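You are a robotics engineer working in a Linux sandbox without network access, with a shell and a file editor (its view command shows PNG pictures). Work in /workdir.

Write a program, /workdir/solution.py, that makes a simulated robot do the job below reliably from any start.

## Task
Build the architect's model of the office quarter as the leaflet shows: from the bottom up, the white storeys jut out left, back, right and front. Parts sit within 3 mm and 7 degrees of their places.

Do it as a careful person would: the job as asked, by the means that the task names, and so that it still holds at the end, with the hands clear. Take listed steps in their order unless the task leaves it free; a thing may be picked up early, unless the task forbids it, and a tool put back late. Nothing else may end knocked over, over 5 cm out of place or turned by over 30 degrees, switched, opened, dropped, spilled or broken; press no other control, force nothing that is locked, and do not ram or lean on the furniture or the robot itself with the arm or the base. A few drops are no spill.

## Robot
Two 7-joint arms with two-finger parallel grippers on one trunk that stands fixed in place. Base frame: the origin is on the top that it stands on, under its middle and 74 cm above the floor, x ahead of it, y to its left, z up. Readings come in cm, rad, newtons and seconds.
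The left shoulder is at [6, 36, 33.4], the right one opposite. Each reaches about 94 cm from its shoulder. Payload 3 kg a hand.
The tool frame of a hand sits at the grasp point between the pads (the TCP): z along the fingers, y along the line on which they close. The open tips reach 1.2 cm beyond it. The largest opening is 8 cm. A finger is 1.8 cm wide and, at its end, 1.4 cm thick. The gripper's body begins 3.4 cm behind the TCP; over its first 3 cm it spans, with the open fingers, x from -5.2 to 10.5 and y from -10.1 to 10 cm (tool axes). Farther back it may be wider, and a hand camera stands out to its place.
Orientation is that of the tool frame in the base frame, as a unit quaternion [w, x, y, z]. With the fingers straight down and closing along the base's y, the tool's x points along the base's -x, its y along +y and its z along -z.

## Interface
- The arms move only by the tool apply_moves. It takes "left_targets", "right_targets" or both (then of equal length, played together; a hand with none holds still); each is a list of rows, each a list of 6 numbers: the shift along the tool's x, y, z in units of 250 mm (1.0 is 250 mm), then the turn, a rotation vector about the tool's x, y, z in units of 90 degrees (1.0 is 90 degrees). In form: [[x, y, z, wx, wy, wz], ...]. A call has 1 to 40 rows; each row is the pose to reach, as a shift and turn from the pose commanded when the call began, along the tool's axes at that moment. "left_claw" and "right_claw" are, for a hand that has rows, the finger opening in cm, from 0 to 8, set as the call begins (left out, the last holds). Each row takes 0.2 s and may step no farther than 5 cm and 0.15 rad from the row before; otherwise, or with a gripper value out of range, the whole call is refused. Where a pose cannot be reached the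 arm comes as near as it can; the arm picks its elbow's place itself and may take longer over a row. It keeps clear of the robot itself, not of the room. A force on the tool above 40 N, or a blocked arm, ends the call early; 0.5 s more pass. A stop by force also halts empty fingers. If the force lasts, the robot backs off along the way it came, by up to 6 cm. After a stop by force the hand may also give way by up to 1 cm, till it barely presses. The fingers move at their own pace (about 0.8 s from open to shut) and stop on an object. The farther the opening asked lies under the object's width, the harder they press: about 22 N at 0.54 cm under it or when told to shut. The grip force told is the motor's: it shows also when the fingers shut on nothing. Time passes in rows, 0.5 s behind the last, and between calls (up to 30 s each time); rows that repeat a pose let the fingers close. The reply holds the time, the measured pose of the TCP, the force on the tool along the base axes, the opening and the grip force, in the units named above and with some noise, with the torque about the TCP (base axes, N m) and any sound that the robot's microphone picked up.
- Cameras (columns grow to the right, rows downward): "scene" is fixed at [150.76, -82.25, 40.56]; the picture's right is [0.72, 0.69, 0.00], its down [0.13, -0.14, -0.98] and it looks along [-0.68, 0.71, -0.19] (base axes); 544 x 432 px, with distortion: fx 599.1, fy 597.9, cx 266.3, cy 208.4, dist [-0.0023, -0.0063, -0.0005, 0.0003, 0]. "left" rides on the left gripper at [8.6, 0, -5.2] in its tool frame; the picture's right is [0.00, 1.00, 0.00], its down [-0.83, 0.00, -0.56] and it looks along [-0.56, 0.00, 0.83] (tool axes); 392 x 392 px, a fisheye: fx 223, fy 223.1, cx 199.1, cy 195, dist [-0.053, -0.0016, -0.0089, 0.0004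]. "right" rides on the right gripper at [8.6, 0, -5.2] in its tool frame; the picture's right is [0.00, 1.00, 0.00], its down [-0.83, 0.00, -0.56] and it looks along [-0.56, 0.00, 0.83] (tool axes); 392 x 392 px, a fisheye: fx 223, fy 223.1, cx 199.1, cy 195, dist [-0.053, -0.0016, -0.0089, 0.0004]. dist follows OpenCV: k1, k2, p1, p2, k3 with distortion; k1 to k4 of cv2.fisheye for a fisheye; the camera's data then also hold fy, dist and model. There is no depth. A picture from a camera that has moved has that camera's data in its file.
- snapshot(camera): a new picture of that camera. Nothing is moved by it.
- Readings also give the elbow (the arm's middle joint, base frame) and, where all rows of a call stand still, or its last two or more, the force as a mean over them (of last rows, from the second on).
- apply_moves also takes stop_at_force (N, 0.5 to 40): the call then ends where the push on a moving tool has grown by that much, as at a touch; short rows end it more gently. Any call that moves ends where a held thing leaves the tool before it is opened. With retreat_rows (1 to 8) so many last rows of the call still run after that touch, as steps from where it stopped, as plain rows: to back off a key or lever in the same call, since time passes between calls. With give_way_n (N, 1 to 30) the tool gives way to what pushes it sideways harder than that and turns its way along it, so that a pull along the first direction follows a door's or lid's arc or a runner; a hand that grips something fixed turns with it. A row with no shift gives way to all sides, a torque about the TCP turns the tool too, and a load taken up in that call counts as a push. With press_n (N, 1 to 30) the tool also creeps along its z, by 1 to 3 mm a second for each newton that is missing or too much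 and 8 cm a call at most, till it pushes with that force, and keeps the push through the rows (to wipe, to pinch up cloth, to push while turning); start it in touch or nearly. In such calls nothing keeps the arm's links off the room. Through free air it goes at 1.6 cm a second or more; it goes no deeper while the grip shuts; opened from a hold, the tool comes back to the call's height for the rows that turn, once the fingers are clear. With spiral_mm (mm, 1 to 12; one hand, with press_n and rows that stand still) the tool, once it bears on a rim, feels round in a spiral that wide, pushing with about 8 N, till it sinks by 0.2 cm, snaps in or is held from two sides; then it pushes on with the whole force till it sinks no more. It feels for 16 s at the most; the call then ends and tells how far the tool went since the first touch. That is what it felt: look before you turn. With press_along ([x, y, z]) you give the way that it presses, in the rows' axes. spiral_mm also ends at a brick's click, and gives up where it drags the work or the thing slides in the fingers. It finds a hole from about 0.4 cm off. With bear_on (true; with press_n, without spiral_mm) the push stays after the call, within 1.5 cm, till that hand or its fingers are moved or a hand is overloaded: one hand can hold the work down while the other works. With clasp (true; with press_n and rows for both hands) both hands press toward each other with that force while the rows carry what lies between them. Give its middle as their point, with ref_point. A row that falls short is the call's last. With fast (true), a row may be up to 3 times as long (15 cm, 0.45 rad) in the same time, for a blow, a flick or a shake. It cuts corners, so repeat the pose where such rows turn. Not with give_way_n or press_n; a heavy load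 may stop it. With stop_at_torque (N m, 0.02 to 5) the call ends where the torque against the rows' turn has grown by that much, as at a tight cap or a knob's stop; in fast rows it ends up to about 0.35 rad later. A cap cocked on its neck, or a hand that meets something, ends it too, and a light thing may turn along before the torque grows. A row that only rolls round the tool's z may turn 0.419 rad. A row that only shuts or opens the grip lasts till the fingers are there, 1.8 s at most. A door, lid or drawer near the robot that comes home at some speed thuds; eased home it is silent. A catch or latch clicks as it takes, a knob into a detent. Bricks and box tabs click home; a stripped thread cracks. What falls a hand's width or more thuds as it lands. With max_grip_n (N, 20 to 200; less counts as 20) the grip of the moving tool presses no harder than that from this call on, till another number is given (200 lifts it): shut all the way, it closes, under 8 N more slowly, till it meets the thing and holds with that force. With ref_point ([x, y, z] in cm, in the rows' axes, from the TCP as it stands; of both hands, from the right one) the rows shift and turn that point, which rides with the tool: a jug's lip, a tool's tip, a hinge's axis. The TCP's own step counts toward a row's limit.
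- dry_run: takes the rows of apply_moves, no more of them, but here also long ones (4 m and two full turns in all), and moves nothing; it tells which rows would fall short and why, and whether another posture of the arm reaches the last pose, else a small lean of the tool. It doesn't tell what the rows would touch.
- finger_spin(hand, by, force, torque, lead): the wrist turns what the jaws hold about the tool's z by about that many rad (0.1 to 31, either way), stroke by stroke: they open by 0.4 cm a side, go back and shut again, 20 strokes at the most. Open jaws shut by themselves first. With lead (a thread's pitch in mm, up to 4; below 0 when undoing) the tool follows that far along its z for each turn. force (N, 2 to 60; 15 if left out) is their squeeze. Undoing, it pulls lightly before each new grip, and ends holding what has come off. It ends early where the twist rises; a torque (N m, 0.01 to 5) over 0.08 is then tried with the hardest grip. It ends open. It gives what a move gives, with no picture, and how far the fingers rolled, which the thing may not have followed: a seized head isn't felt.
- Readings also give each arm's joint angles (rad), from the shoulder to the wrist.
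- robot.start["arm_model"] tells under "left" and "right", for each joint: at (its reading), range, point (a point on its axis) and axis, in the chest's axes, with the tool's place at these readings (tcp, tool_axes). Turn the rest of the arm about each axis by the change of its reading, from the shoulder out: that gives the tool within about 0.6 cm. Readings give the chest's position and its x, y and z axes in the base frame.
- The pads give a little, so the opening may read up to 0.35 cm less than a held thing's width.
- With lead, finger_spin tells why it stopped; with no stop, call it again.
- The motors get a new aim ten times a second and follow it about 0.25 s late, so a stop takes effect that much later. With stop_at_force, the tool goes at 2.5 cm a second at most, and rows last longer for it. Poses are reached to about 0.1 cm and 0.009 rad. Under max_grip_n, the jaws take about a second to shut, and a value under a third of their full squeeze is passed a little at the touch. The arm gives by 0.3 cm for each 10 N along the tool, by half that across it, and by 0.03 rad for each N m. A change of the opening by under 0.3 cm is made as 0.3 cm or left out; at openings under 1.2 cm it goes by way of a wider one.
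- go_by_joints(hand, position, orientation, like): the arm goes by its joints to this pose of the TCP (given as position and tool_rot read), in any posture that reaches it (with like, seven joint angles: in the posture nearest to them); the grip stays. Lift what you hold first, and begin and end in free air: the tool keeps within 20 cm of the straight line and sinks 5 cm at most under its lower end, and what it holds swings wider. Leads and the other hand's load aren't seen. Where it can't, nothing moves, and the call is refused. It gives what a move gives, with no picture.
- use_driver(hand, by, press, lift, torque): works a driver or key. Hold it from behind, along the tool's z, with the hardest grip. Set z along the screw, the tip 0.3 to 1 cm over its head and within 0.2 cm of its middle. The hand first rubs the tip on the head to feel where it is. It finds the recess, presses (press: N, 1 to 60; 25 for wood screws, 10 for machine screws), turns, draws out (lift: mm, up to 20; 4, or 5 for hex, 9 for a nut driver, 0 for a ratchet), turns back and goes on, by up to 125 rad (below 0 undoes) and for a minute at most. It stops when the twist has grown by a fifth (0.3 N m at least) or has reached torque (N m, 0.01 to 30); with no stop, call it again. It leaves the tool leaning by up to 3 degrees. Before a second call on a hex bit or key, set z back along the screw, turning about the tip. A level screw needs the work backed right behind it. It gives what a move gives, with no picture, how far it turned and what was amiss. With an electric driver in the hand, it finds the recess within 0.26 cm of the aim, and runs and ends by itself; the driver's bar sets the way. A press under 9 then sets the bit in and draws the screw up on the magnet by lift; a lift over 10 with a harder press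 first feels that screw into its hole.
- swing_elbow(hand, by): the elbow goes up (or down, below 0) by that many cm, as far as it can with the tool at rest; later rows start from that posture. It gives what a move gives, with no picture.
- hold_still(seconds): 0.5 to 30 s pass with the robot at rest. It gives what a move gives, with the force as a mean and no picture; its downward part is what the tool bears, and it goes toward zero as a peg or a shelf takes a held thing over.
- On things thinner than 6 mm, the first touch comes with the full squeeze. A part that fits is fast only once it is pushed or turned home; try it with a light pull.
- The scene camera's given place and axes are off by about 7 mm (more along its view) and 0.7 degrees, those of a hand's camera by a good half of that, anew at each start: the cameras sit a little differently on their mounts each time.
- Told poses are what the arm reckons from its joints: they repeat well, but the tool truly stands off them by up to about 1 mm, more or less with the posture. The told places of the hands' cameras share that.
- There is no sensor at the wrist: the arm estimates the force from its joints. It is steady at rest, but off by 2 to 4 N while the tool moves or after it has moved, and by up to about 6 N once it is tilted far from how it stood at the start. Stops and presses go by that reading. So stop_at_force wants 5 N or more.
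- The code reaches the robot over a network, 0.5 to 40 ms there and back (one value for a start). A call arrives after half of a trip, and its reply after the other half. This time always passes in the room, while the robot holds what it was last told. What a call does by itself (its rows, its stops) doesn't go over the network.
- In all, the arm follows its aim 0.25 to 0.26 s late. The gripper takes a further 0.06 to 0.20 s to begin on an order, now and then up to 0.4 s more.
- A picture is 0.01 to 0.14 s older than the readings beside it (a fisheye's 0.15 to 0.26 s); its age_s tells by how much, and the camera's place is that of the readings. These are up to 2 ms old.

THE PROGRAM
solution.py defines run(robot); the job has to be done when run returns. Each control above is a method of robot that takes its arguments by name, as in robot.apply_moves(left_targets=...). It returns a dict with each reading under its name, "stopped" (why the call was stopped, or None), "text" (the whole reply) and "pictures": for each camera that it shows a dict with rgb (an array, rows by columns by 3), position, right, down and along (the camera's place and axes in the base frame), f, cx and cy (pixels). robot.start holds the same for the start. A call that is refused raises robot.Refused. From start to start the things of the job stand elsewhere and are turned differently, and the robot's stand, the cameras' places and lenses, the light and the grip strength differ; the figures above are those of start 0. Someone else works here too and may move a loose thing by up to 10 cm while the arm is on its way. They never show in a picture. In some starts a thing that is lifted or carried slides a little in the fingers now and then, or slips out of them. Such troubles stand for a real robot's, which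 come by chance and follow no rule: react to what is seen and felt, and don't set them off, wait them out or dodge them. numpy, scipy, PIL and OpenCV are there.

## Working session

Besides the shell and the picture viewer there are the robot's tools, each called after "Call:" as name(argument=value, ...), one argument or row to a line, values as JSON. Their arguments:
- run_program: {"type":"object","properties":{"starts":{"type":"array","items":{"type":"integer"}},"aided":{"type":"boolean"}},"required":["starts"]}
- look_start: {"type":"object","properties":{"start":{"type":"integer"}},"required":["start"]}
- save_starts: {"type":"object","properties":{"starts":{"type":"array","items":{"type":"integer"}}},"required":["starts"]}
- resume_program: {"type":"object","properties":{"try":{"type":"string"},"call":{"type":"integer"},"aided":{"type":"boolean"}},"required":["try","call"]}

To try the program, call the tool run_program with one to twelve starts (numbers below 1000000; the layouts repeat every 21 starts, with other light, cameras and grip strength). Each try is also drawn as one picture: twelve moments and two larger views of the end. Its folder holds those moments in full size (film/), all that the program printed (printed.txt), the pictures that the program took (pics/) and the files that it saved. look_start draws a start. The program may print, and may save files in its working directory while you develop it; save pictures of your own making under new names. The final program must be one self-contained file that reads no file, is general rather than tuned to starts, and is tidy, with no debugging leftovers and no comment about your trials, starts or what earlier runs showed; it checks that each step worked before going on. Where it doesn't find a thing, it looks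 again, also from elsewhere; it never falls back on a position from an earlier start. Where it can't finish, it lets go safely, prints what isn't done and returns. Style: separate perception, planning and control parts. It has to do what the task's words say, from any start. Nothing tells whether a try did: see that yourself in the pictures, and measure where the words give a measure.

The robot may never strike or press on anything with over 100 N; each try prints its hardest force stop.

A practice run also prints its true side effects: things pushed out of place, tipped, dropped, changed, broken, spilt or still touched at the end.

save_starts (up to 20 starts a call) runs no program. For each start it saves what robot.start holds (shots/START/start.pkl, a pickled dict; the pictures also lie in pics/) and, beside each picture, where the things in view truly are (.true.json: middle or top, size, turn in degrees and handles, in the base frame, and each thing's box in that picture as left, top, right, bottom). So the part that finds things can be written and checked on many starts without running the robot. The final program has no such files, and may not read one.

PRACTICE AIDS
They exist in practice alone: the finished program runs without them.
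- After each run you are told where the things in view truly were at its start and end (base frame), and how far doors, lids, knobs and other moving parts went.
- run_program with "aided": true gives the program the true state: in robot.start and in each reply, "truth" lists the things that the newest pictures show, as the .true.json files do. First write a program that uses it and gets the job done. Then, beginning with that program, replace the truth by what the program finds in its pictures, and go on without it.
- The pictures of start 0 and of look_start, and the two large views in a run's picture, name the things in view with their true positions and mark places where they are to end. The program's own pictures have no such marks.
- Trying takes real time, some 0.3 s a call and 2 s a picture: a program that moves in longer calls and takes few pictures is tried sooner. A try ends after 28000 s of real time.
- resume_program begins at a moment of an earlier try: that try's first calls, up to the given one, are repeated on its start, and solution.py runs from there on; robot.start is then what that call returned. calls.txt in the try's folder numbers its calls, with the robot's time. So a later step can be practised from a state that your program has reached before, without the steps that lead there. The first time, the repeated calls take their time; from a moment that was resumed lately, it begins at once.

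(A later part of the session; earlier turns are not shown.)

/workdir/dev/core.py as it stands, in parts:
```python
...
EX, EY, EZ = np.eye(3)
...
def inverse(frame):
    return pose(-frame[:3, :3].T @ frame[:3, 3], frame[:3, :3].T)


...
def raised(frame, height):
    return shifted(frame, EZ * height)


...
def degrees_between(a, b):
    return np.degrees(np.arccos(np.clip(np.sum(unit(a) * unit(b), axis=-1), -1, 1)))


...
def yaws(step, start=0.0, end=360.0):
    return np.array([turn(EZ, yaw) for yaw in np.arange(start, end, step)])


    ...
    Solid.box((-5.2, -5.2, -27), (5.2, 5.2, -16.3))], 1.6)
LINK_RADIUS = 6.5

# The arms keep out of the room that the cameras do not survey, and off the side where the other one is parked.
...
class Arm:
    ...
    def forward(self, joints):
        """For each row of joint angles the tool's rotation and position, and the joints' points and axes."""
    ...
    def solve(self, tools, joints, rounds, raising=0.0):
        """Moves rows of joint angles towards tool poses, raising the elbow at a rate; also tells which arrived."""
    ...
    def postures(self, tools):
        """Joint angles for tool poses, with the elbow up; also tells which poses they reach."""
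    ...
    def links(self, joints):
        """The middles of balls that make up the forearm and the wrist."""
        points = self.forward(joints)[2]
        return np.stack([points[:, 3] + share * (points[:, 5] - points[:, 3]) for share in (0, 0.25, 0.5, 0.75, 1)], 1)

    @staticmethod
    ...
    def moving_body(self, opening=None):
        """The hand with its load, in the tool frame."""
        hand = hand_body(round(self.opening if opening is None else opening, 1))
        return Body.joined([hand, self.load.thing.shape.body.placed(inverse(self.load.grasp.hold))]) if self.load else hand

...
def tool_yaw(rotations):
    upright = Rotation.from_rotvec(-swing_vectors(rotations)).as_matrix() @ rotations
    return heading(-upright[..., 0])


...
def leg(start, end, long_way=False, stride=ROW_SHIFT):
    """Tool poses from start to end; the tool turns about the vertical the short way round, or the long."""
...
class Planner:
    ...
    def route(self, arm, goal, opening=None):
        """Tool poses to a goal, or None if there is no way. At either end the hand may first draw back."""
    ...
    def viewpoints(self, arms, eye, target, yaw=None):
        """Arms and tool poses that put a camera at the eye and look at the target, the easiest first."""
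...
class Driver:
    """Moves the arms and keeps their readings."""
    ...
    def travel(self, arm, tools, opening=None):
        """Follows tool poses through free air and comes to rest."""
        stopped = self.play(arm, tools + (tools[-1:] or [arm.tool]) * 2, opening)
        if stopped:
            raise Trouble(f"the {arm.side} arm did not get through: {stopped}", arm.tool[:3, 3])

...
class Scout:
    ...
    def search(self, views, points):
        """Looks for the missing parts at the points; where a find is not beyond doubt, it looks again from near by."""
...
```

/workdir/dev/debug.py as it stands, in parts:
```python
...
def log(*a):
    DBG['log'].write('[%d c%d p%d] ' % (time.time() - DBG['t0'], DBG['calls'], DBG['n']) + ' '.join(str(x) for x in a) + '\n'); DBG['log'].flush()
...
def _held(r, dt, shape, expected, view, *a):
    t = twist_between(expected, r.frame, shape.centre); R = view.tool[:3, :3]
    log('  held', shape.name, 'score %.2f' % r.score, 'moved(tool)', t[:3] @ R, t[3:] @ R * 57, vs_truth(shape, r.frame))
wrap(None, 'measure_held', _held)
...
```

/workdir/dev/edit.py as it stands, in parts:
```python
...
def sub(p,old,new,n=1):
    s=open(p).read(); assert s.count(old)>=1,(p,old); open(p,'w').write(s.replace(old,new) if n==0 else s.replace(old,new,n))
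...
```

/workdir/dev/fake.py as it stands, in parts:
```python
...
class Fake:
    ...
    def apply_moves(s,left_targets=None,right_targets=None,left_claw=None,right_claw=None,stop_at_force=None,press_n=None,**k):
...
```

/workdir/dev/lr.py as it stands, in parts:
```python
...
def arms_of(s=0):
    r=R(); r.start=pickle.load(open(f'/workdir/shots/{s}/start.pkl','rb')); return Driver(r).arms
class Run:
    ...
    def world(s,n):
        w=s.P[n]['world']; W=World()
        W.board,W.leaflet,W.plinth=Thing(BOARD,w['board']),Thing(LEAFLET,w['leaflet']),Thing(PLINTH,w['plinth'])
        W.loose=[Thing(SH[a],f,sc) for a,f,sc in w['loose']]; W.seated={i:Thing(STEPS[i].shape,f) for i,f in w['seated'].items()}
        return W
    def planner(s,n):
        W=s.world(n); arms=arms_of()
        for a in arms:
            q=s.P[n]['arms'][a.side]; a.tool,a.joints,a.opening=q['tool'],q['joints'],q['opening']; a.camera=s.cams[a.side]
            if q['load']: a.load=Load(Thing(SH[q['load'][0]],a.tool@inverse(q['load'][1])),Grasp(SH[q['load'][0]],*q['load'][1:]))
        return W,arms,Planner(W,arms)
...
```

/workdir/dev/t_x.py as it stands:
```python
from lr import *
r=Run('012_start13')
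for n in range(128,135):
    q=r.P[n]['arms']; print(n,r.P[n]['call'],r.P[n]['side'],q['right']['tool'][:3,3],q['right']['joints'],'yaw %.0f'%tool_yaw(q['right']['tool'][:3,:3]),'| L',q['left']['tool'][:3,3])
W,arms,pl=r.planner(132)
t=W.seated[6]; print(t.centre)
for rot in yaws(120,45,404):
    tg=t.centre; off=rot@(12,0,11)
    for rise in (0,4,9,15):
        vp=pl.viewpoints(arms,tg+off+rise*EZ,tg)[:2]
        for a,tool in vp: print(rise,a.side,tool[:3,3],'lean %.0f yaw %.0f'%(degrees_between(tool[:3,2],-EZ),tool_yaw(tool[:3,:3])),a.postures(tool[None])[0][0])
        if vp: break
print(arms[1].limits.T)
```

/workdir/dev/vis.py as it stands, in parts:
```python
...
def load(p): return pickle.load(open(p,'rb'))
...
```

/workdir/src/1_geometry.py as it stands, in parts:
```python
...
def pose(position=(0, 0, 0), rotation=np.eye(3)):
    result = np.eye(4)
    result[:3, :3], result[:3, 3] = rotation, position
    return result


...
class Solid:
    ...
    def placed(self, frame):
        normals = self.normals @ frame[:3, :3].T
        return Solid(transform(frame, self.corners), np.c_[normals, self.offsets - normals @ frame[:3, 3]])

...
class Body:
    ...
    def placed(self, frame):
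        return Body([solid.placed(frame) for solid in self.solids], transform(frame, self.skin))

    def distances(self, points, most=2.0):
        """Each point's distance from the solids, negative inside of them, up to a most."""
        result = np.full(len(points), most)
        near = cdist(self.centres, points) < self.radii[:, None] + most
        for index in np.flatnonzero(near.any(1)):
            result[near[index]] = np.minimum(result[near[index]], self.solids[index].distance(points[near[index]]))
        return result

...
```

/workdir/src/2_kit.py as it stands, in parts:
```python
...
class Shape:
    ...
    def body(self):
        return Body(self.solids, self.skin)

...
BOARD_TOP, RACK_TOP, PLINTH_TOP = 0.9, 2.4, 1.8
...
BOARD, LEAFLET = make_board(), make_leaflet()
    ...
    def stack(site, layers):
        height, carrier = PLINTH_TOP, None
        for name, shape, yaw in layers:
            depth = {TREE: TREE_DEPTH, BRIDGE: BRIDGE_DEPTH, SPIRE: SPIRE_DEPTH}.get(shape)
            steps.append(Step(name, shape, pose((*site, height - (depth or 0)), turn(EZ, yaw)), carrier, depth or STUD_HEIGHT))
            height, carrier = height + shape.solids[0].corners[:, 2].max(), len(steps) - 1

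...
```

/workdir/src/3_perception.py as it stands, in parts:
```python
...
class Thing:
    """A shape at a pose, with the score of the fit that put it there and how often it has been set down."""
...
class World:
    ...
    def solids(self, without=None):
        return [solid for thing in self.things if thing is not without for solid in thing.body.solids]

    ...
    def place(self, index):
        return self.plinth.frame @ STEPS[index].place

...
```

```bash
cd /workdir/dev && cat >> t_x.py <<'E'
import pickle
goal=[t for a,t in pl.viewpoints(arms,tg+yaws(120,45,404)[1]@(12,0,11),tg) if a.side=='right'][0]
arms[0].tool=arms[0].parking; arms[0].joints=arms[0].postures(arms[0].parking[None])[0][0]
tools=pl.route(arms[1],goal,8.0)
print(len(tools)); 
j=arms[1].joints[None]
for i,t in enumerate(tools):
    j,ok=arms[1].solve(t[None],j,5)
    if i%4==0 or i>30: print(i,t[:3,3],'%.0f'%tool_yaw(t[:3,:3]),j[0])
print(repr(np.array(tools).round(6).tolist()),file=open('/tmp/tools.txt','w'))
E
OMP_NUM_THREADS=1 python3 t_x.py | tail -32; cat build.sh
```

```text
128 478 left [ 50.   -43.98  30.49] [-0.047 -0.272 -0.127  2.442 -0.045  0.969 -1.717] yaw 90 | L [56.44 19.24 23.26]
129 480 left [ 50.   -43.98  30.49] [-0.047 -0.272 -0.127  2.442 -0.045  0.969 -1.717] yaw 90 | L [42.69 20.44 23.32]
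130 482 left [ 50.   -43.98  30.49] [-0.047 -0.272 -0.127  2.442 -0.045  0.969 -1.717] yaw 90 | L [43.38  4.04 22.87]
131 485 right [56.31  6.7  23.29] [ 0.424  0.527  0.291  1.59   0.012  1.173 -1.51 ] yaw 126 | L [50.01 43.96 30.44]
132 488 left [ 50.04 -43.97  30.45] [-0.063 -0.267 -0.112  2.436 -0.037  0.972 -1.723] yaw 90 | L [51.11 21.12 11.85]
133 493 left [ 50.27 -44.1   30.41] [-0.07  -0.262 -0.108  2.433 -0.031  0.969 -1.73 ] yaw 90 | L [50.1  20.64 14.76]
134 495 left [ 50.26 -44.11  30.41] [-0.07  -0.262 -0.108  2.433 -0.031  0.969 -1.73 ] yaw 90 | L [45.99 22.66 15.11]
[48.762 19.983  4.011]
0 left [51.112 21.16  11.857] lean 15 yaw -126 [ 0.214  0.252  0.066  2.327  0.195  0.788 -2.078]
0 left [49.938 22.334 11.857] lean 15 yaw -144 [ 0.1    0.168  0.16   2.497  0.466  0.551 -2.659]
0 right [46.568 21.43  11.857] lean 15 yaw -6 [ 1.091  0.748 -0.103  1.528 -0.242  0.92   1.276]
0 left [46.568 21.43  11.857] lean 15 yaw -6 [ 0.181  0.085  0.251  2.737  0.634  0.084 -0.307]
4 right [50.41  17.218 14.429] lean 8 yaw 95 [ 0.806  0.681  0.049  1.559  0.13   0.957 -0.895]
4 right [48.717 16.764 14.429] lean 8 yaw 115 [ 0.889  0.559  0.     1.824  0.001  0.612 -1.114]
[[-2.862 -1.728 -2.862  0.105 -2.862 -0.576 -3.648]
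 [ 2.862  1.728  2.862  3.037  2.862  3.124  2.077]]
23
0 [ 49.969 -42.626  30.376] 88 [-0.056 -0.277 -0.09   2.45  -0.034  0.966 -1.662]
4 [ 49.136 -26.948  29.515] 65 [ 0.026 -0.301  0.193  2.503  0.004  0.894 -0.926]
8 [48.185 -9.03  28.53 ] 39 [ 0.075 -0.116  0.523  2.327 -0.101  0.881 -0.015]
12 [47.234  8.888 27.546] 12 [ 0.276  0.3    0.658  1.896 -0.456  1.063  0.935]
16 [46.568 21.43  26.857] -6 [ 0.598  0.638  0.573  1.412 -0.614  1.295  1.404]
20 [46.568 21.43  15.607] -6 [ 0.615  0.766  0.52   1.491 -0.696  1.112  1.489]
#!/bin/bash
# build.sh        -> dev/core.py + solution.py with debug hooks ; build.sh final -> clean solution.py
cd /workdir; cat src/[1-6]_*.py > dev/core.py
if [ "$1" = final ]; then cp dev/core.py solution.py; else cat dev/core.py dev/debug.py > solution.py; fi
```

```bash
cd /workdir && cp solution.py /tmp/solution_debug_keep.py && (cat dev/core.py; echo "TOOLS = $(cat /tmp/tools.txt)"; cat <<'E'
def run(robot):
    d = Driver(robot); L, R = d.arms
    old = robot.apply_moves
    for a in d.arms:
        d.travel(a, leg(a.tool, raised(a.tool, 3)))
        d.travel(a, leg(a.tool, a.parking))
    tools = [np.array(t) for t in TOOLS]
    steps = inverse(R.commanded) @ np.array(tools)
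    rows = np.c_[steps[:, :3, 3] / 25, Rotation.from_matrix(steps[:, :3, :3]).as_rotvec() / (np.pi / 2)].round(7).tolist()
    print(robot.dry_run(right_targets=rows)["text"][:900])
    print(robot.apply_moves(right_targets=rows[:19])["text"][:1200])
E
) > solution.py
```

```text
(no output)
```

Call:
run_program(
  starts=[13],
  aided=true,
)

```text
start 13: the program ran to its end; ended at 16 s after 6 calls; force stops 0; side effects: none; picture: runs/013_start13/film.png
truly, at the start (base frame, cm): site plinth middle [49.0, 12.8, 2.2], turned 90.0 degrees; lobby block middle [66.5, -4.9, 2.4], turned -66.0 degrees; jutting storey middle [65.5, -18.4, 2.5], turned 90.0 degrees; jutting storey middle [57.5, -18.5, 2.5], turned -90.0 degrees; jutting storey middle [57.0, -7.1, 2.5], turned 90.0 degrees; jutting storey middle [49.2, -18.4, 2.5], turned 93.0 degrees; roof garden middle [48.7, -7.2, 2.1], turned 82.0 degrees; tower top middle [37.8, -14.5, 2.1], turned 13.0 degrees; spire middle [62.7, 11.2, 3.7], turned 165.0 degrees; wing floor middle [70.6, 42.5, 2.0], turned 77.0 degrees; wing floor middle [57.3, 43.3, 2.3], turned 86.0 degrees; solar roof middle [50.1, 46.9, 1.7], turned -102.0 degrees; round hall middle [52.4, 29.6, 2.4], turned -144.0 degrees; dome middle [48.9, 37.2, 2.4], turned 83.0 degrees; footbridge middle [37.2, 39.2, 2.2], turned -35.0 degrees; model tree middle [68.7, 1.6, 2.0], turned -6.0 degrees
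truly, at the end (base frame, cm): site plinth middle [49.0, 12.8, 2.2], turned 90.0 degrees; lobby block middle [66.5, -4.9, 2.4], turned -66.0 degrees; jutting storey middle [65.5, -18.4, 2.5], turned 90.0 degrees; jutting storey middle [57.5, -18.5, 2.5], turned -90.0 degrees; jutting storey middle [57.0, -7.1, 2.5], turned 90.0 degrees; jutting storey middle [49.2, -18.4, 2.5], turned 93.0 degrees; roof garden middle [48.7, -7.2, 2.1], turned 82.0 degrees; tower top middle [37.8, -14.5, 2.1], turned 13.0 degrees; spire middle [62.7, 11.2, 3.7], turned 165.0 degrees; wing floor middle [70.6, 42.5, 2.0], turned 77.0 degrees; wing floor middle [57.3, 43.3, 2.3], turned 86.0 degrees; solar roof middle [50.1, 46.9, 1.7], turned -102.0 degrees; round hall middle [52.4, 29.6, 2.4], turned -144.0 degrees; dome middle [48.9, 37.2, 2.4], turned 83.0 degrees; footbridge middle [37.2, 39.2, 2.2], turned -35.0 degrees; model tree middle [68.7, 1.6, 2.0], turned -6.0 degrees
every row is in reach
time_s: 16.0
left_position: [50.0, 43.95, 30.41]
left_tool_rot: [0.0, 0.708, 0.707, 0.0]
left_ft_force: [0.4, -0.6, 0.4]
left_moment: [0.05, -0.14, -0.08]
left_opening: 8.0
left_grasp_force: 0.0
left_joint angles: [0.026, -0.272, -0.197, 2.44, -0.065, 0.97, -1.7]
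left_elbow: [5.3, 37.59, 65.99]
right_position: [46.5, 21.43, 23.08]
right_tool_rot: [0.105, 0.054, 0.99, -0.079]
right_ft_force: [0.0, 1.1, 1.1]
right_moment: [-0.11, 0.02, 0.02]
right_opening: 8.0
right_grasp_force: 0.1
right_joint angles: [1.143, 0.6, -0.161, 1.48, -0.19, 1.108, 1.206]
right_elbow: [17.4, -14.19, 54.91]
right joints allow a turn about the tool's z of: [1.396, -5.061]
chest position: [0.01, -0.01, 33.39]
chest axes: [[1.0, 0.0, 0.0], [0.0, 1.0, 0.0], [0.0, 0.0, 1.0]]
```

```bash
cd /workdir && (cat dev/core.py; echo "TOOLS = $(cat /tmp/tools.txt)"; cat <<'E'
def run(robot):
    print(robot.start["text"][:1500])
E
) > solution.py; grep -n "c48[6-9] \|c49[0-3] " runs/012_start13/log.txt | cut -c1-200
```

```text
517:[3257 c490 p133] TROUBLE the right arm did not get through: the arm fell short [46.45 20.78 26.84]
```

Call:
resume_program(
  try="012_start13",
  call=490,
  aided=true,
)

```text
start 13: the program ran to its end; ended at 1069 s after 0 calls; force stops 0; side effects: none; picture: runs/014_start13/film.png
truly, at the start (base frame, cm): site plinth middle [49.0, 12.8, 2.2], turned 90.0 degrees; lobby block middle [66.5, -4.9, 2.4], turned -66.0 degrees; jutting storey middle [65.5, -18.4, 2.5], turned 90.0 degrees; jutting storey middle [57.5, -18.5, 2.5], turned -90.0 degrees; jutting storey middle [57.0, -7.1, 2.5], turned 90.0 degrees; jutting storey middle [49.2, -18.4, 2.5], turned 93.0 degrees; roof garden middle [48.7, -7.2, 2.1], turned 82.0 degrees; tower top middle [37.8, -14.5, 2.1], turned 13.0 degrees; spire middle [62.7, 11.2, 3.7], turned 165.0 degrees; wing floor middle [70.6, 42.5, 2.0], turned 77.0 degrees; wing floor middle [57.3, 43.3, 2.3], turned 86.0 degrees; solar roof middle [50.1, 46.9, 1.7],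 turned -102.0 degrees; round hall middle [52.4, 29.6, 2.4], turned -144.0 degrees; dome middle [48.9, 37.2, 2.4], turned 83.0 degrees; footbridge middle [37.2, 39.2, 2.2], turned -35.0 degrees; model tree middle [68.7, 1.6, 2.0], turned -6.0 degrees
truly, at the end (base frame, cm): site plinth middle [49.0, 12.8, 2.2], turned 90.0 degrees; lobby block middle [45.5, 6.9, 4.2], turned 0.0 degrees; jutting storey middle [45.5, 8.1, 11.3], turned 90.0 degrees; jutting storey middle [45.5, 5.6, 6.5], turned -90.0 degrees; jutting storey middle [44.2, 6.9, 8.9], turned 180.0 degrees; jutting storey middle [46.8, 6.9, 13.6], turned 0.0 degrees; roof garden middle [45.5, 6.9, 15.6], turned 90.0 degrees; tower top middle [45.6, 6.9, 17.3], turned 0.0 degrees; spire middle [45.5, 6.9, 20.4], turned 141.0 degrees; wing floor middle [43.0, 19.6, 6.1], turned -90.0 degrees; wing floor middle [43.0, 19.6, 4.1], turned -90.0 degrees; solar roof middle [43.0, 19.7, 7.5], turned 90.0 degrees; round hall middle [54.5, 20.6, 4.2], turned 138.0 degrees; dome middle [54.5, 20.6, 6.4], turned 65.0 degrees; footbridge middle [54.0, 12.8, 3.3], turned -90.0 degrees; model tree middle [56.3, 7.0, 4.1], turned 15.0 degrees
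time_s: 1068.9
left_position: [50.0, 44.04, 30.33]
left_tool_rot: [-0.002, 0.708, 0.706, -0.002]
left_ft_force: [1.1, -1.6, 0.1]
left_moment: [0.17, -0.05, -0.32]
left_opening: 7.96
left_grasp_force: 0.1
left_joint angles: [-0.401, -0.269, 0.215, 2.436, 0.066, 0.976, -1.805]
left_elbow: [6.12, 34.09, 66.0]
right_position: [46.45, 20.77, 26.83]
right_tool_rot: [0.104, 0.046, 0.99, -0.08]
right_ft_force: [-0.5, -0.9, 0.6]
right_moment: [0.16, -0.14, 0.06]
right_opening: 7.96
right_grasp_force: 0.0
right_joint angles: [0.623, 0.602, 0.518, 1.45, -0.571, 1.265, 1.368]
right_elbow: [22.9, -18.8, 55.41]
right hand out of reach, approached as far as the arm can: row 17 (row 17: the arm would meet the other arm; short by 0.7 cm and 0.017 rad)
right joints allow a turn about the tool's z of: [0.175, -1.571]
chest position: [0.01, -0.0, 33.39]
chest axes: [[1.0, 0.0001, 0.0], [-0.0001, 1.0, 0.0], [0.0, 0.0, 1.0]]
```

```bash
cd /workdir/dev && cat edit.py && cat > /tmp/e.py <<'E'
from edit import *
sub(P,'''LINK_RADIUS = 6.5
''','''
# Balls that make up the forearm: each one's share of the way from the elbow to the wrist, and its bulge to the side.
LINK_BALLS = ((0, 0), (0.25, 0), (0.5, 0), (0.75, 0), (1, 0), (0.54, 3.0), (0.77, 5.5), (1, 7.5))
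LINK_RADIUS = 6.5
''')
sub(P,'''        points = self.forward(joints)[2]
        return np.stack([points[:, 3] + share * (points[:, 5] - points[:, 3]) for share in (0, 0.25, 0.5, 0.75, 1)], 1)
''','''        _, _, points, axes = self.forward(joints)
        elbow, wrist = points[:, 3], points[:, 5]
        return np.stack([elbow + share * (wrist - elbow) - bulge * axes[:, 5] for share, bulge in LINK_BALLS], 1)
''')
E
PYTHONPATH=. python3 /tmp/e.py; cd ..; bash dev/build.sh; cd dev; cat > t_x.py <<'E'
from lr import *
L,Rr=arms_of()
for jl,jr in (([-0.401, -0.269, 0.215, 2.436, 0.066, 0.976, -1.805],[0.623, 0.602, 0.518, 1.45, -0.571, 1.265, 1.368]),([0.026, -0.272, -0.197, 2.44, -0.065, 0.97, -1.7],[1.143, 0.6, -0.161, 1.48, -0.19, 1.108, 1.206])):
    for a,j in ((L,jl),(Rr,jr)):
        a.joints=np.array(j); R_,p,_,_=a.forward(a.joints[None]); a.tool=pose(p[0],R_[0])
    l,r=L.links(L.joints[None])[0],Rr.links(Rr.joints[None])[0]
    print(l.round(1).tolist(),r.round(1).tolist(),sep='\n')
    D=np.linalg.norm(l[:,None]-r,axis=2); print('links',D.min(),np.unravel_index(D.argmin(),D.shape))
    hl,hr=L.moving_body().placed(L.tool),Rr.moving_body().placed(Rr.tool)
    print('r links-L hand',hl.distances(r,30).min(),'l links-R hand',hr.distances(l,30).min(),'hands',hl.distances(hr.skin,30).min())
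E
OMP_NUM_THREADS=1 python3 t_x.py; sed -n '/^class Body/,$p' ../src/1_geometry.py
```

```text
K='/workdir/src/2_kit.py'; P='/workdir/src/4_planning.py'; J='/workdir/src/6_job.py'; V='/workdir/src/3_perception.py'; C='/workdir/src/5_control.py'; G='/workdir/src/1_geometry.py'; D='/workdir/dev/debug.py'
def sub(p,old,new,n=1):
    s=open(p).read(); assert s.count(old)>=1,(p,old); open(p,'w').write(s.replace(old,new) if n==0 else s.replace(old,new,n))
def between(p,a,b,new):
    s=open(p).read(); i=s.index(a); j=s.index(b,i) if b else len(s); open(p,'w').write(s[:i]+new+s[j:])
[[6.1, 34.1, 66.0], [15.0, 36.1, 62.3], [23.8, 38.0, 58.5], [32.7, 40.0, 54.8], [41.6, 42.0, 51.1], [25.9, 35.4, 57.9], [34.7, 34.8, 54.5], [43.3, 34.7, 51.1]]
[[22.9, -18.8, 55.4], [27.1, -10.1, 53.5], [31.3, -1.4, 51.5], [35.5, 7.2, 49.6], [39.7, 15.9, 47.7], [34.8, -0.9, 51.9], [41.0, 6.4, 50.8], [46.7, 13.9, 49.5]]
links 19.402963250179415 (np.int64(7), np.int64(4))
r links-L hand 22 l links-R hand 4 hands 5
[[5.3, 37.6, 66.0], [14.3, 38.9, 62.3], [23.3, 40.2, 58.6], [32.3, 41.5, 54.8], [41.3, 42.8, 51.1], [25.1, 37.4, 58.0], [33.7, 36.2, 54.5], [42.2, 35.4, 51.1]]
[[17.4, -14.2, 54.9], [22.6, -6.4, 52.1], [27.8, 1.5, 49.3], [33.0, 9.3, 46.4], [38.3, 17.1, 43.6], [31.2, 1.4, 49.6], [38.2, 7.5, 47.6], [44.7, 13.9, 45.5]]
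links 20.0900253817472 (np.int64(7), np.int64(4))
r links-L hand 21 l links-R hand 3 hands 4
class Body:
    """Some solids, with points on their skin."""

    def __init__(self, solids, skin=np.zeros((0, 3))):
        self.solids, self.skin = solids, skin
        self.centres = np.array([solid.centre for solid in solids]).reshape(-1, 3)
        self.radii = np.array([solid.radius for solid in solids])

    @classmethod
    def wrapped(cls, solids, spacing):
        return cls(solids, np.unique(np.vstack([solid.skin(spacing) for solid in solids]).round(2), axis=0))

    @classmethod
    def joined(cls, bodies):
        return cls([solid for body in bodies for solid in body.solids], np.vstack([body.skin for body in bodies]))

    def placed(self, frame):
        return Body([solid.placed(frame) for solid in self.solids], transform(frame, self.skin))

    def distances(self, points, most=2.0):
        """Each point's distance from the solids, negative inside of them, up to a most."""
        result = np.full(len(points), most)
        near = cdist(self.centres, points) < self.radii[:, None] + most
        for index in np.flatnonzero(near.any(1)):
            result[near[index]] = np.minimum(result[near[index]], self.solids[index].distance(points[near[index]]))
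        return result

    def gap(self, other, frame):
        """The distance to another body that stands at a frame."""
        return min(self.distances(transform(frame, other.skin)).min(initial=2.0),
                   other.distances(transform(inverse(frame), self.skin)).min(initial=2.0))


TABLE = Body([Solid.box((-200, -200, -20), (200, 200, 0))])
```

```bash
cd /workdir; grep -n "stopped: " runs/012_start15/log.txt | grep -v "grew\|grown\|push on" | cut -c1-220 | head; grep -c . runs/012_start15/log.txt; (cat dev/core.py; cat <<'E'
def run(robot):
    print(robot.start["text"][:1500])
E
) > solution.py
```

```text
53:[665 c82 p33]    stopped: stopped in row 13 (left hand): the force on the tool changed ..  as was asked; the commanded pose now lies on the row's line, as far along as the tool got
73:[816 c96 p36]    stopped: stopped in row 13 (left hand): the force on the tool changed ..  as was asked; the commanded pose now lies on the row's line, as far along as the tool got
88:[867 c106 p38]    stopped: stopped in row 11 (left hand): the held thing left the tool; .. w 11 (left hand): the held thing left the tool; the commanded pose is now the measured one
127:[1078 c138 p47]    stopped: stopped in row 12 (left hand): the force on the tool changed ..  as was asked; the commanded pose now lies on the row's line, as far along as the tool got
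145:[1166 c151 p50]    stopped: stopped in row 12 (left hand): the force on the tool changed ..  as was asked; the commanded pose now lies on the row's line, as far along as the tool got
182:[1381 c181 p57]    stopped: stopped in row 9 (left hand): the force on the tool changed  ..  as was asked; the commanded pose now lies on the row's line, as far along as the tool got
188:[1415 c185 p58]    stopped: stopped in row 13 (left hand): the force on the tool changed ..  as was asked; the commanded pose now lies on the row's line, as far along as the tool got
222:[1622 c222 p70]    stopped: stopped in row 10 (left hand): the force on the tool changed ..  as was asked; the commanded pose now lies on the row's line, as far along as the tool got
228:[1646 c226 p71]    stopped: stopped in row 6 (left hand): the force on the tool changed  ..  as was asked; the commanded pose now lies on the row's line, as far along as the tool got
234:[1672 c230 p72]    stopped: stopped in row 6 (left hand): the force on the tool changed  ..  as was asked; the commanded pose now lies on the row's line, as far along as the tool got
907
```

```bash
cd /workdir && grep -n "blocked\|outside" runs/012_start15/log.txt | cut -c1-260 | head -8; grep -n "blocked\|outside" runs/012_start1[467]/log.txt | cut -c1-240 | head; cd dev; cat > t_x.py <<'E'
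from lr import *
r=Run('012_start15')
for n,p in enumerate(r.P):
    if 650<p['call']<720: q=p['arms']['left']; print(n,p['call'],p['side'],q['tool'][:3,3],q['joints'],'yaw %.0f lean %.0f'%(tool_yaw(q['tool'][:3,:3]),degrees_between(q['tool'][:3,2],-EZ)),p['caller'][-3:])
print(r.world(100).leaflet.body.solids[0].corners)
E
OMP_NUM_THREADS=1 python3 t_x.py
```

```text
750:[4897 c664 p180]    stopped: stopped in row 13 (left hand): the arm was blocked (upper ar .. m was blocked (upper arm on something outside); the commanded pose is now the measured one
752:[4962 c671 p181]    stopped: stopped in row 14 (left hand): the arm was blocked (upper ar .. m was blocked (upper arm on something outside); the commanded pose is now the measured one
754:[5072 c689 p187]    stopped: stopped in row 12 (left hand): the arm was blocked; the comm .. ped in row 12 (left hand): the arm was blocked; the commanded pose is now the measured one
runs/012_start14/log.txt:450:[3054 c423 p111]    stopped: stopped in row 14 (left hand): the arm was blocked; the comm .. ped in row 14 (left hand): the arm was blocked; the commanded pose is now the measured one
runs/012_start16/log.txt:561:[3683 c532 p148]    stopped: stopped in row 6 (left hand): the arm was blocked (forearm o .. arm was blocked (forearm on something outside); the commanded pose is now the measured one
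runs/012_start17/log.txt:564:[3881 c564 p162]    stopped: stopped in row 22 (left hand): the arm was blocked; the comm .. ped in row 22 (left hand): the arm was blocked; the commanded pose is now the measured one
runs/012_start17/log.txt:565:[3881 c564 p162] TROUBLE the left arm did not get through: stopped in row 22 (left hand): the arm was blocked; the commanded pose is now the measured one [ 33.81 -20.16  12.85]
177 653 right [50.17 43.98 30.47] [-0.173 -0.26  -0.005  2.431 -0.003  0.977 -1.744] yaw -90 lean 0 ['carry_out', 'seat', 'sight_seat']
178 660 left [62.99 18.54 12.42] [ 0.115  1.002  0.108  1.094  0.244  1.894 -0.009] yaw -11 lean 52 ['look_again', 'look_around', 'look']
179 662 left [51.9  23.03 12.47] [0.037 0.227 0.03  2.475 1.466 0.859 0.173] yaw 79 lean 52 ['look_again', 'look_around', 'look']
180 668 left [50.4  19.76 17.16] [-0.126  0.044  0.353  2.546  1.3    0.661  1.408] yaw 132 lean 41 ['look_again', 'look_around', 'look']
181 674 right [50.03 44.03 30.43] [-0.255 -0.269  0.07   2.44   0.026  0.967 -1.775] yaw -90 lean 0 ['look_again', 'look_around', 'look']
182 677 left [43.17 18.38 15.05] [-0.066  0.028  0.49   2.538  0.061  0.794 -0.204] yaw -33 lean 13 ['look_again', 'look_around', 'look']
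183 679 left [43.89 12.94 14.73] [ 0.086  0.215  0.466  2.299 -0.126  1.037  0.81 ] yaw 9 lean 22 ['look_again', 'look_around', 'look']
184 682 right [49.94 43.97 30.43] [-0.195 -0.271  0.017  2.443  0.005  0.969 -1.752] yaw -90 lean 0 ['look_again', 'look_around', 'look']
185 685 left [62.92 18.4  12.48] [ 0.105  0.995  0.129  1.107  0.229  1.881 -0.002] yaw -11 lean 52 ['look_again', 'look_around', 'look']
186 687 left [51.79 22.94 12.46] [0.016 0.225 0.052 2.478 1.47  0.85  0.175] yaw 79 lean 52 ['look_again', 'look_around', 'look']
187 692 left [57.84 16.53 23.43] [ 0.058  0.133  0.26   2.185  0.234  0.813 -2.354] yaw -144 lean 12 ['check_model', 'look_around', 'look']
188 694 left [45.25 16.62 23.38] [-0.014 -0.248  0.452  2.628  0.456  0.658 -0.543] yaw -36 lean 12 ['check_model', 'look_around', 'look']
189 696 left [45.95  0.09 22.85] [ 0.169  0.361  0.702  1.922 -0.449  1.351  1.363] yaw 17 lean 24 ['check_model', 'look_around', 'look']
190 699 right [50.02 44.02 30.41] [-0.227 -0.267  0.045  2.44   0.016  0.969 -1.761] yaw -90 lean 0 ['check_model', 'look_around', 'look']
191 702 left [49.91 24.52 17.86] [ 0.304 -0.063 -0.021  2.674  0.737  0.318 -3.323] yaw -168 lean 21 ['inspect', 'look_around', 'look']
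192 704 left [45.1  17.92 11.42] [-1.232 -0.443  1.861  2.749 -0.045  0.108  0.   ] yaw -42 lean 26 ['inspect', 'look_around', 'look']
193 707 right [50.01 44.02 30.46] [-0.457 -0.281  0.267  2.443  0.093  0.967 -1.824] yaw -90 lean 0 ['inspect', 'look_around', 'look']
194 710 left [57.63 16.4  25.13] [-0.223  0.251  0.571  1.977  0.035  1.157 -1.876] yaw -127 lean 15 ['inspect', 'look_around', 'look']
195 712 left [52.67 15.1  25.14] [-0.112 -0.093  0.555  2.457 -0.199  0.557  0.195] yaw -24 lean 15 ['inspect', 'look_around', 'look']
196 715 right [50.07 43.98 30.42] [-0.112 -0.265 -0.065  2.436 -0.021  0.972 -1.735] yaw -90 lean 0 ['inspect', 'look_around', 'look']
197 718 left [46.51 24.12 10.83] [ 0.232  0.108 -0.045  2.656  1.693  0.59  -1.95 ] yaw -32 lean 41 ['carry_out', 'pick', 'take']
[[ 31.366 -12.813   0.777]
 [ 16.547 -13.514  26.507]
 [ 31.02  -12.833   0.578]
 [ 16.201 -13.535  26.307]
 [ 28.977  29.119   0.546]
 [ 14.158  28.417  26.275]
 [ 28.631  29.098   0.346]
 [ 13.812  28.396  26.075]
 [ 31.366 -12.816   0.097]
 [ 16.54  -13.661   0.106]
 [ 31.02  -12.836   0.098]
 [ 16.194 -13.68    0.106]
 [ 28.977  29.115  -0.134]
 [ 14.151  28.271  -0.125]
 [ 28.631  29.095  -0.134]
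 [ 13.805  28.251  -0.125]]
```

```bash
cd /workdir/dev; cat > t_x.py <<'E'
from lr import *
r=Run('012_start15')
W,arms,pl=r.planner(179)
tg=None
import re
for l in open(r.d+'/log.txt'):
    if 'TROUBLE' in l and re.search(r' c6[5-8]\d ',l): print(l[-130:].strip())
tg=np.array([*W.place(17)[:2,3],BOARD_TOP]); print(tg)
rot=yaws(90,45,404)[2]
for rise in (0,4,9,15):
    vp=pl.viewpoints(arms,tg+rot@(9,0,21)+rise*EZ,tg)[:2]
    for a,tool in vp:
        print(rise,a.side,tool[:3,3],'lean %.0f yaw %.0f'%(degrees_between(tool[:3,2],-EZ),tool_yaw(tool[:3,:3])),a.postures(tool[None])[0][0])
        tools=pl.route(a,tool,8.0)
        if tools:
            j=a.joints[None]
            for i,t in enumerate(tools):
                j,ok=a.solve(t[None],j,5)
                if i%3==0: print('   ',i,t[:3,3],'%.0f'%tool_yaw(t[:3,:3]),j[0])
    if vp: break
for d in sorted(glob.glob('/workdir/runs/01[12]_*')):
    try: W=pickle.load(open(d+'/v030.pkl','rb'))['world']; b=Thing(LEAFLET,W['leaflet']).body
    except Exception as e: continue
    print(d[-7:],b.distances(np.array([a.shoulder for a in arms]),60.).round(0),end='; ')
E
OMP_NUM_THREADS=1 python3 t_x.py
```

```text
[4799 c653 p178] TROUBLE the tower top is not seen at its place [55.12 15.14 17.28]
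[55.012 15.116  0.9  ]
0 left [47.73   9.563 11.925] lean 57 yaw -154 [ 1.242  0.341 -0.436  2.399 -1.359  0.858 -0.685]
    0 [51.9   23.03  13.798] 79 [0.037 0.19  0.027 2.485 1.444 0.864 0.205]
    3 [51.9   23.03  23.097] 79 [ 0.035 -0.054  0.016  2.527  1.277  0.917  0.458]
    6 [51.812 22.745 24.425] 74 [ 0.044 -0.098  0.028  2.534  1.252  0.888  0.419]
    9 [51.528 21.829 24.425] 58 [ 0.08  -0.136  0.07   2.566  1.246  0.751  0.179]
    12 [51.234 20.88  24.425] 41 [ 0.119 -0.164  0.117  2.594  1.232  0.608 -0.059]
    15 [50.941 19.932 24.425] 25 [ 0.158 -0.18   0.167  2.617  1.201  0.464 -0.279]
    18 [50.647 18.984 24.425] 9 [ 0.192 -0.184  0.217  2.64   1.134  0.322 -0.465]
    21 [50.353 18.035 24.425] -8 [ 0.209 -0.179  0.274  2.669  0.993  0.187 -0.585]
    24 [50.06  17.087 24.425] -24 [ 0.132 -0.18   0.384  2.716  0.676  0.081 -0.552]
    27 [49.766 16.138 24.425] -41 [-0.155 -0.212  0.654  2.749  0.232  0.042 -0.414]
    30 [49.472 15.19  24.425] -57 [-0.441 -0.285  0.94   2.743 -0.065  0.057 -0.39 ]
    33 [49.179 14.242 24.425] -73 [-0.59  -0.374  1.115  2.722 -0.244  0.102 -0.462]
    36 [48.885 13.293 24.425] -90 [-0.656 -0.455  1.218  2.691 -0.385  0.165 -0.572]
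    39 [48.591 12.345 24.425] -106 [-0.686 -0.513  1.291  2.652 -0.511  0.251 -0.705]
    42 [48.298 11.396 24.425] -123 [-0.703 -0.544  1.358  2.606 -0.627  0.359 -0.858]
    45 [48.004 10.448 24.425] -139 [-0.723 -0.551  1.434  2.555 -0.726  0.487 -1.035]
    48 [47.759  9.658 24.425] -153 [-0.751 -0.546  1.511  2.51  -0.791  0.602 -1.203]
    51 [47.73   9.563 21.3  ] -154 [-0.874 -0.584  1.649  2.505 -0.807  0.561 -1.16 ]
    54 [47.73   9.563 12.967] -154 [-1.113 -0.758  1.924  2.473 -0.784  0.416 -1.014]
_start0 [12. 34.]; _start1 [12. 35.]; start10 [11. 24.]; start11 [12. 24.]; _start2 [13. 16.]; _start3 [13. 17.]; _start4 [12. 18.]; _start5 [11. 24.]; _start6 [13. 22.]; _start7 [10. 22.]; _start8 [11. 22.]; _start9 [13. 23.]; start12 [11. 19.]; start13 [12. 22.]; start14 [12. 18.]; start15 [10. 22.]; start16 [14. 25.]; start17 [13. 26.]; start18 [14. 18.]; start19 [12. 29.]; start20 [12. 23.]; _start3 [13. 17.]; _start5 [11. 24.]; _start9 [12. 23.]; 
```

```bash
cd /workdir; cat dev/seats.py | head -30; for s in 12 16; do echo "=== $s"; awk '/==== step 9/{f=1} /==== step 10/{f=0} f' runs/012_start$s/log.txt | grep -E "====|pick|drop|lower|stands_home|held|TROUBLE|confirm" | sed 's/^\[[0-9]* c[0-9]* //; s/moved(tool)//; s/truth //' | cut -c1-150 | head -48; done
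```

```text
import glob,re,sys
from collections import defaultdict
S=defaultdict(list); N=defaultdict(int)
for d in sorted(glob.glob('/workdir/runs/'+sys.argv[1]+'*'),key=lambda s:int(s.split('start')[1])):
    cur=None; ev=[]
    def flush():
        if cur and ev:
            N[cur]+=1
            if len([e for e in ev if e[0] in '-0123456789'])>1 or any(e[0] in 'PHX' for e in ev): S[cur].append(d.split('start')[1]+':'+','.join(ev))
    nf=0
    for l in open(d+'/log.txt'):
        if '==== ' in l:
            flush(); ev=[]; m=re.search(r'==== step \d+ (.*)',l); cur=m and re.sub(r' \d| jutting.*','',m[1])
        elif ' feel ' in l and 'load' in l: nf+=1
        elif ' lower ' in l: ev.append(l.split('lower')[1].split()[0]+'p'*(nf>1)+'s'*('spiral' in l)); nf=0; ev[-1]=ev[-1]
        elif 'held' in l or 'closed' in l: nf=0
        elif 'stands_home False' in l: ev.append('H')
        elif 'TROUBLE' in l and ev: ev.append('X')
        elif 'INSPECT' in l and ev: ev.append('i')
        elif 'confirm' in l and 'False' in l and ev and ev[-1]=='i': ev.append('Xbad'+l.split('False')[1].strip().split()[0][1:])
    flush()
for k in N: print(k,N[k],' '.join(S[k]))
=== 12
p70] ==== step 9 tree 4
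      pick left c1.4 tcp [60.45  5.22  2.82] lean 10 yaw -13 w2.3 o4.1 hold [0.71 0.   3.26]
      drop left c5.1 tcp [49.16 35.97  2.76] lean 15 yaw -0 w2.3 o4.1 hold [0.71 0.   3.26]
      pick left c1.4 tcp [60.45  5.22  2.82] lean 10 yaw -13 w2.3 o4.1 hold [0.71 0.   3.26]
      drop left c5.1 tcp [49.16 35.97  2.76] lean 15 yaw -0 w2.3 o4.1 hold [0.71 0.   3.26]
p73]   held tree score 0.54  [0.05 0.02 0.01] [ 0.06 -1.83  0.04] d [-0.09  0.01  0.04] tilt 93/92.0 dyaw -0.0
p74] ==== step 9 tree 4
      pick left c2.3 tcp [51.44 35.96  2.42] lean 0 yaw 180 w0.5 o2.3 hold [-0.33  0.    0.95]
      drop right c1.0 tcp [55.91  5.13  5.77] lean 0 yaw 90 w2.3 o4.1 hold [-0.    0.    4.18] 
p77]   held tree score 0.36  [-0.01  0.01 -0.  ] [ 0.05 -0.06  0.47] d [-0.04  0.16 -0.  ] tilt 48/47.7 dyaw -0.0
p80]   held tree score 0.48  [ 0.38  0.02 -0.17] [ 0.56 11.34 -0.08] d [-0.06 -0.29 -0.04] tilt 1/11.2 dyaw -0.0
p80]   lower 1.10 
p81]   held tree score 0.47  [ 0.04  0.01 -0.  ] [-0.13 -0.86  0.03] d [-0.04 -0.38  0.  ] tilt 12/0.7 dyaw 0.0
p81]   lower 1.10 
p82]   held tree score 0.43  [ 0.04 -0.   -0.  ] [-0.22 -0.75  0.07] d [-0.04 -0.41  0.01] tilt 11/1.0 dyaw -0.0
p82]   lower 0.05 spiral
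p83]   held tree score 0.32  [-0.48  0.01 -0.21] [ 0.83 -8.32 -0.03] d [-0.01 -0.2  -0.35] tilt 36/8.8 dyaw -0.0
p83]   stands_home False [-0.46  0.5  -0.33] 8.8
p84]   held tree score 0.38  [-0.19 -0.01 -0.08] [  0.4  -13.84   0.09] d [-0.02 -0.04 -0.27] tilt 36/22.7 dyaw -0.0
p84]   lower -0.25 spiral
p85]   held tree score 0.39  [ 0.39  0.   -0.08] [-0.07 12.53  0.02] d [-0.03 -0.23 -0.07] tilt 2/12.7 dyaw 0.0
p85]   stands_home True [-0.15  0.03  0.11] 12.7
p86]   confirm tree 4 True [0.06 1.37]
=== 16
p84] ==== step 9 tree 4
      pick left c4.3 tcp [61.61  4.84  3.06] lean 4 yaw -1 w2.7 o4.5 hold [0.9  0.17 3.28]
      drop left c5.3 tcp [64.18 38.05  2.95] lean 15 yaw 15 w2.7 o4.5 hold [0.9  0.17 3.28]
      pick left c4.3 tcp [61.61  4.84  3.06] lean 4 yaw -1 w2.7 o4.5 hold [0.9  0.17 3.28]
      drop left c5.3 tcp [64.18 38.05  2.95] lean 15 yaw 15 w2.7 o4.5 hold [0.9  0.17 3.28]
p87]   held tree score 0.36  [ 0.01  0.   -0.02] [ 0.23  0.16 -0.95] d [-0.03  0.1   0.04] tilt 90/89.7 dyaw 0.0
p88] ==== step 9 tree 4
      pick left c1.6 tcp [65.86 36.11  2.46] lean 0 yaw -25 w0.5 o2.3 hold [0.33 0.   0.95]
      drop right c1.7 tcp [55.68  9.57  5.81] lean 15 yaw 105 w2.3 o4.1 hold [-0.19  0.    4.16] 
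p91]   held tree score 0.52  [ 0.1   0.01 -0.12] [-0.04  0.7   0.15] d [0.08 0.22 0.22] tilt 41/40.7 dyaw 0.0
p94]   held tree score 0.41  [ 0.39  0.03 -0.24] [-0.4   9.55  0.23] d [ 0.06 -0.25  0.12] tilt 0/9.4 dyaw 0.0
p94]   lower 1.10 
p95]   held tree score 0.34  [ 0.01  0.01 -0.  ] [-0.03  0.06  0.1 ] d [ 0.08 -0.27  0.04] tilt 10/0.2 dyaw -0.0
p95]   lower 1.10 
p96]   held tree score 0.31  [-0.01 -0.    0.  ] [ 0.05  0.39 -0.06] d [ 0.01 -0.31  0.05] tilt 10/0.2 dyaw -0.0
p96]   lower -0.64 spiral
p97]   held tree score 0.20  [-1.92  0.01  0.41] [ -0.32 -48.46  -0.02] d [-0.28  0.86 -0.12] tilt 60/49.0 dyaw 0.0
p97]   stands_home False [ 0.44 -1.04  0.56] 49.0
p98]   held tree score 0.33  [-0.15 -0.01 -0.17] [ -0.62 -12.63  -0.43] d [-0.3   0.88  0.11] tilt 59/61.4 dyaw 0.0
p98]   lower 0.21 spiral
p99]   held tree score 0.40  [ 0.02 -0.    0.  ] [-0.2   0.31 -0.18] d [-0.11  0.46 -0.81] tilt 2/0.6 dyaw -0.0
p99]   stands_home True [-0.03 -0.03 -0.25] 0.6
p100]   confirm tree 4 False [0. 0.]
p103]   confirm tree 4 False [0. 0.]
p110] ==== step 9 tree 4
      pick left c3.3 tcp [52.82  8.97  4.37] lean 1 yaw -61 w2.6 o4.4 hold [-0.53  0.    3.45]
      drop left c4.6 tcp [63.95 37.04  2.58] lean 0 yaw 5 w2.6 o4.4 hold [-0.53  0.    3.45]
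      pick left c3.3 tcp [52.82  8.97  4.37] lean 1 yaw -61 w2.6 o4.4 hold [-0.53  0.    3.45]
      drop left c4.6 tcp [63.95 37.04  2.58] lean 0 yaw 5 w2.6 o4.4 hold [-0.53  0.    3.45]
p113]   held tree score 0.43  [ 0.34 -0.   -0.21] [0.2  2.51 0.33] d [-0.37  0.05  0.33] tilt 89/87.7 dyaw -0.0
p114] ==== step 9 tree 4
      pick left c1.8 tcp [66.26 38.19  2.65] lean 0 yaw -151 w0.5 o2.3 hold [-0.33  0.    0.95]
      drop right c1.1 tcp [55.66  9.69  5.85] lean 0 yaw 90 w2.3 o4.1 hold [-0.    0.    4.18] 
p117]   held tree score 0.37  [0.05 0.   0.02] [ 0.03 -0.45  0.64] d [0.02 0.44 0.  ] tilt 48/48.0 dyaw 0.0
p120]   held tree score 0.35  [-0.03  0.01 -0.11] [-1.19  1.23  0.05] d [ 0.02  0.32 -0.21] tilt 0/1.6 dyaw -0.0
p120]   lower -0.23 
p121]   held tree score 0.28  [ 0.35  0.01 -0.21] [ 0.31 11.4  -0.07] d [-0.05 -0.11 -0.05] tilt 3/11.4 dyaw -0.0
p121]   stands_home True [0.01 0.04 0.06] 11.4
p122]   confirm tree 4 False [0.25 0.63]
p125]   confirm tree 4 False [0.25 0.61]
```

```bash
cd /workdir; grep -n "Grip\b\|Grip(" src/2_kit.py | head -40; sed -n '/^TREE = /,/^[A-Z_]* = /p;/^SPIRE = /,/^[A-Z_]* = /p' src/2_kit.py; grep -n "^STEPS" -A22 src/2_kit.py; cat dev/t_tree.py | head -40
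```

```text
24:Grip = namedtuple("Grip", "point closing width cost setbacks firm", defaults=[True])
202:        shape.grips += [Grip(shape.solids[0].centre + offset, closing, size[axis], 0.4 * np.linalg.norm(offset) + (axis == 2), (0, 0.4, 0.8))
244:    shape.grips = [Grip((0, 0, 1.1), None, 5.0, 0, (0, 0.4, 0.8))]
253:    shape.grips = [Grip((0, 0, 0.75), None, 5.0, 0, (0, 0.4, 0.6))]
264:        shape.grips += [Grip((side * 1.3, 0, 2.5), EY, 2.0, 0.6, (0, 0.4)), Grip((side * 2.6, 0, 2.3), EY, 2.0, 1.2, (0, 0.4)),
265:                        Grip((side * 2.6, 0, 1.65), EZ, 3.3, 2.0, (0.2, 0.7)), Grip((side * 0.7, 0, 2.65), EZ, 1.3, 2.0, (0.2, 0.7))]
266:    shape.grips += [Grip((0, 0, 2.5), EY, 2.0, 0, (0, 0.4)), Grip((0, 0, 2.5), EX, 7.2, 2.0, (0, 0.4, 0.7))]
274:    shape.grips = [Grip((0, 0, 3.45), None, 2.3, 0, (0, 0.4)), Grip((0, 0, 0.95), None, 0.54, 1.0, (0, 0.45)),
275:                   Grip((0, 0, 0.5), None, 0.54, 2.0, (0, 0.45)), Grip((0, 0, 3.45), None, 2.3, 2.0, (0.7,), False),
276:                   Grip((0, 0, 3.45), turn(EX, 25) @ EY, 2.6, 2.0, (0.2, 0.6), False),
277:                   Grip((0, 0, 3.45), turn(EX, 45) @ EY, 2.7, 3.0, (0.2, 0.6), False),
278:                   Grip((0, -0.5, 3.8), turn(EX, 60) @ EY, 2.85, 4.0, (0.2, 0.6), False),
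279:                   Grip((0, 0, 0.95), None, 0.54, 3.0, (0.7,), False), Grip((0, 0, 0.1), None, 0.54, 3.0, (0.45, 0.7), False),
280:                   Grip((0, 0, 2.5), EZ, 5.0, 5.0, (0, 0.6), False)]
291:    shape.grips = [Grip((0, 0, 1.8), None, 1.4, 0, (0, 0.45)), Grip((0, 0, 2.1), None, 1.4, 0.7, (0, 0.45)),
292:                   Grip((0, 0, 3.4), None, 0.47, 1.5, (0, 0.45)), Grip((0, 0, -0.2), None, 0.54, 2.0, (0, 0.45)),
293:                   Grip((0, 0, 1.6), None, 1.4, 1.5, (0.45, 0.7), False), Grip((0, 0, 3.4), None, 0.47, 3.0, (0.7,), False),
294:                   Grip((0, 0, 4.6), None, 0.4, 3.0, (0, 0.45, 0.7), False), Grip((0, 0, 2.8), EZ, 5.6, 6.0, (0, 0.6), False),
295:                   Grip((0, 0, 1.6), turn(EX, 40) @ EY, 2.25, 6.0, (0.45, 0.7), False)]
385:STEPS = leaflet_steps()
386-
387-# The parts by kind, from the plainest to tell apart to the hardest.
388-KIT = {shape: sum(step.shape is shape for step in STEPS)
389-       for shape in (WING, ROOF, DOME, BRIDGE, TOP, GARDEN, TREE, LOBBY, HALL, STOREY, SPIRE)}
390-
391-
from lr import *
import sys
np.set_printoptions(precision=2,suppress=True,linewidth=200)
for d in sorted(glob.glob('/workdir/runs/'+sys.argv[1]+'*'),key=lambda s:int(s.split('start')[1])):
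    r=Run(d); L=open(d+'/log.txt').read().split('\n'); first=None; out=[]
    for n,p in enumerate(r.P[:-2]):
        q=p['arms'][p['side']]
        if not q['load'] or q['load'][0]!='tree' or 'seat' not in p['caller']: first=None; continue
        if 'sight_seat' in p['caller'] and first is None: first=n
        if 'stands_home' in p['caller']:
            i=[k for k in r.P[n+1]['world']['seated'] if k not in p['world']['seated']]
            if not i: continue
            i=i[0]; W=r.world(n+1); R=q['tool'][:3,:3]
            p1=r.P[first+1]; h1=r.P[first+1]['arms'][p['side']]['load'][1]; W1=r.world(first+1)
            t1=W1.place(i); hold=h1
            # tool xy of first attempt (upright tree at aim)
            f1=q['tool']@inverse(hold); first_err=(transform(f1,(0,0,0))-W1.place(i)[:3,3])
            W2=r.world(min(n+2,len(r.P)-1)); 
            after=(transform(W2.seated[i].frame,TREE.anchor)-transform(W2.place(i),TREE.anchor))@R if i in W2.seated else None
            held=(transform(W.seated[i].frame,TREE.anchor)-transform(W.place(i),TREE.anchor))@R
            seg=[l for l in L if f' p{n}]' in l or f' p{n-0}] ' in l]
            sp=any('sank and' in l for l in seg); F=[l.split('F [')[1].split(']')[0].split()[-1] for l in seg if 'F [' in l]
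            if n-first>1 or np.linalg.norm(after[:2])>.2: print(d.split('start')[1],i,p['side'][0],'n',n-first,'S' if sp else ' ','hold z %.2f'%hold[2,3],'tool moved',(first_err@R)[:2],'crown held',held[:2],'after',after[:2],F[-1:])
            first=None
```

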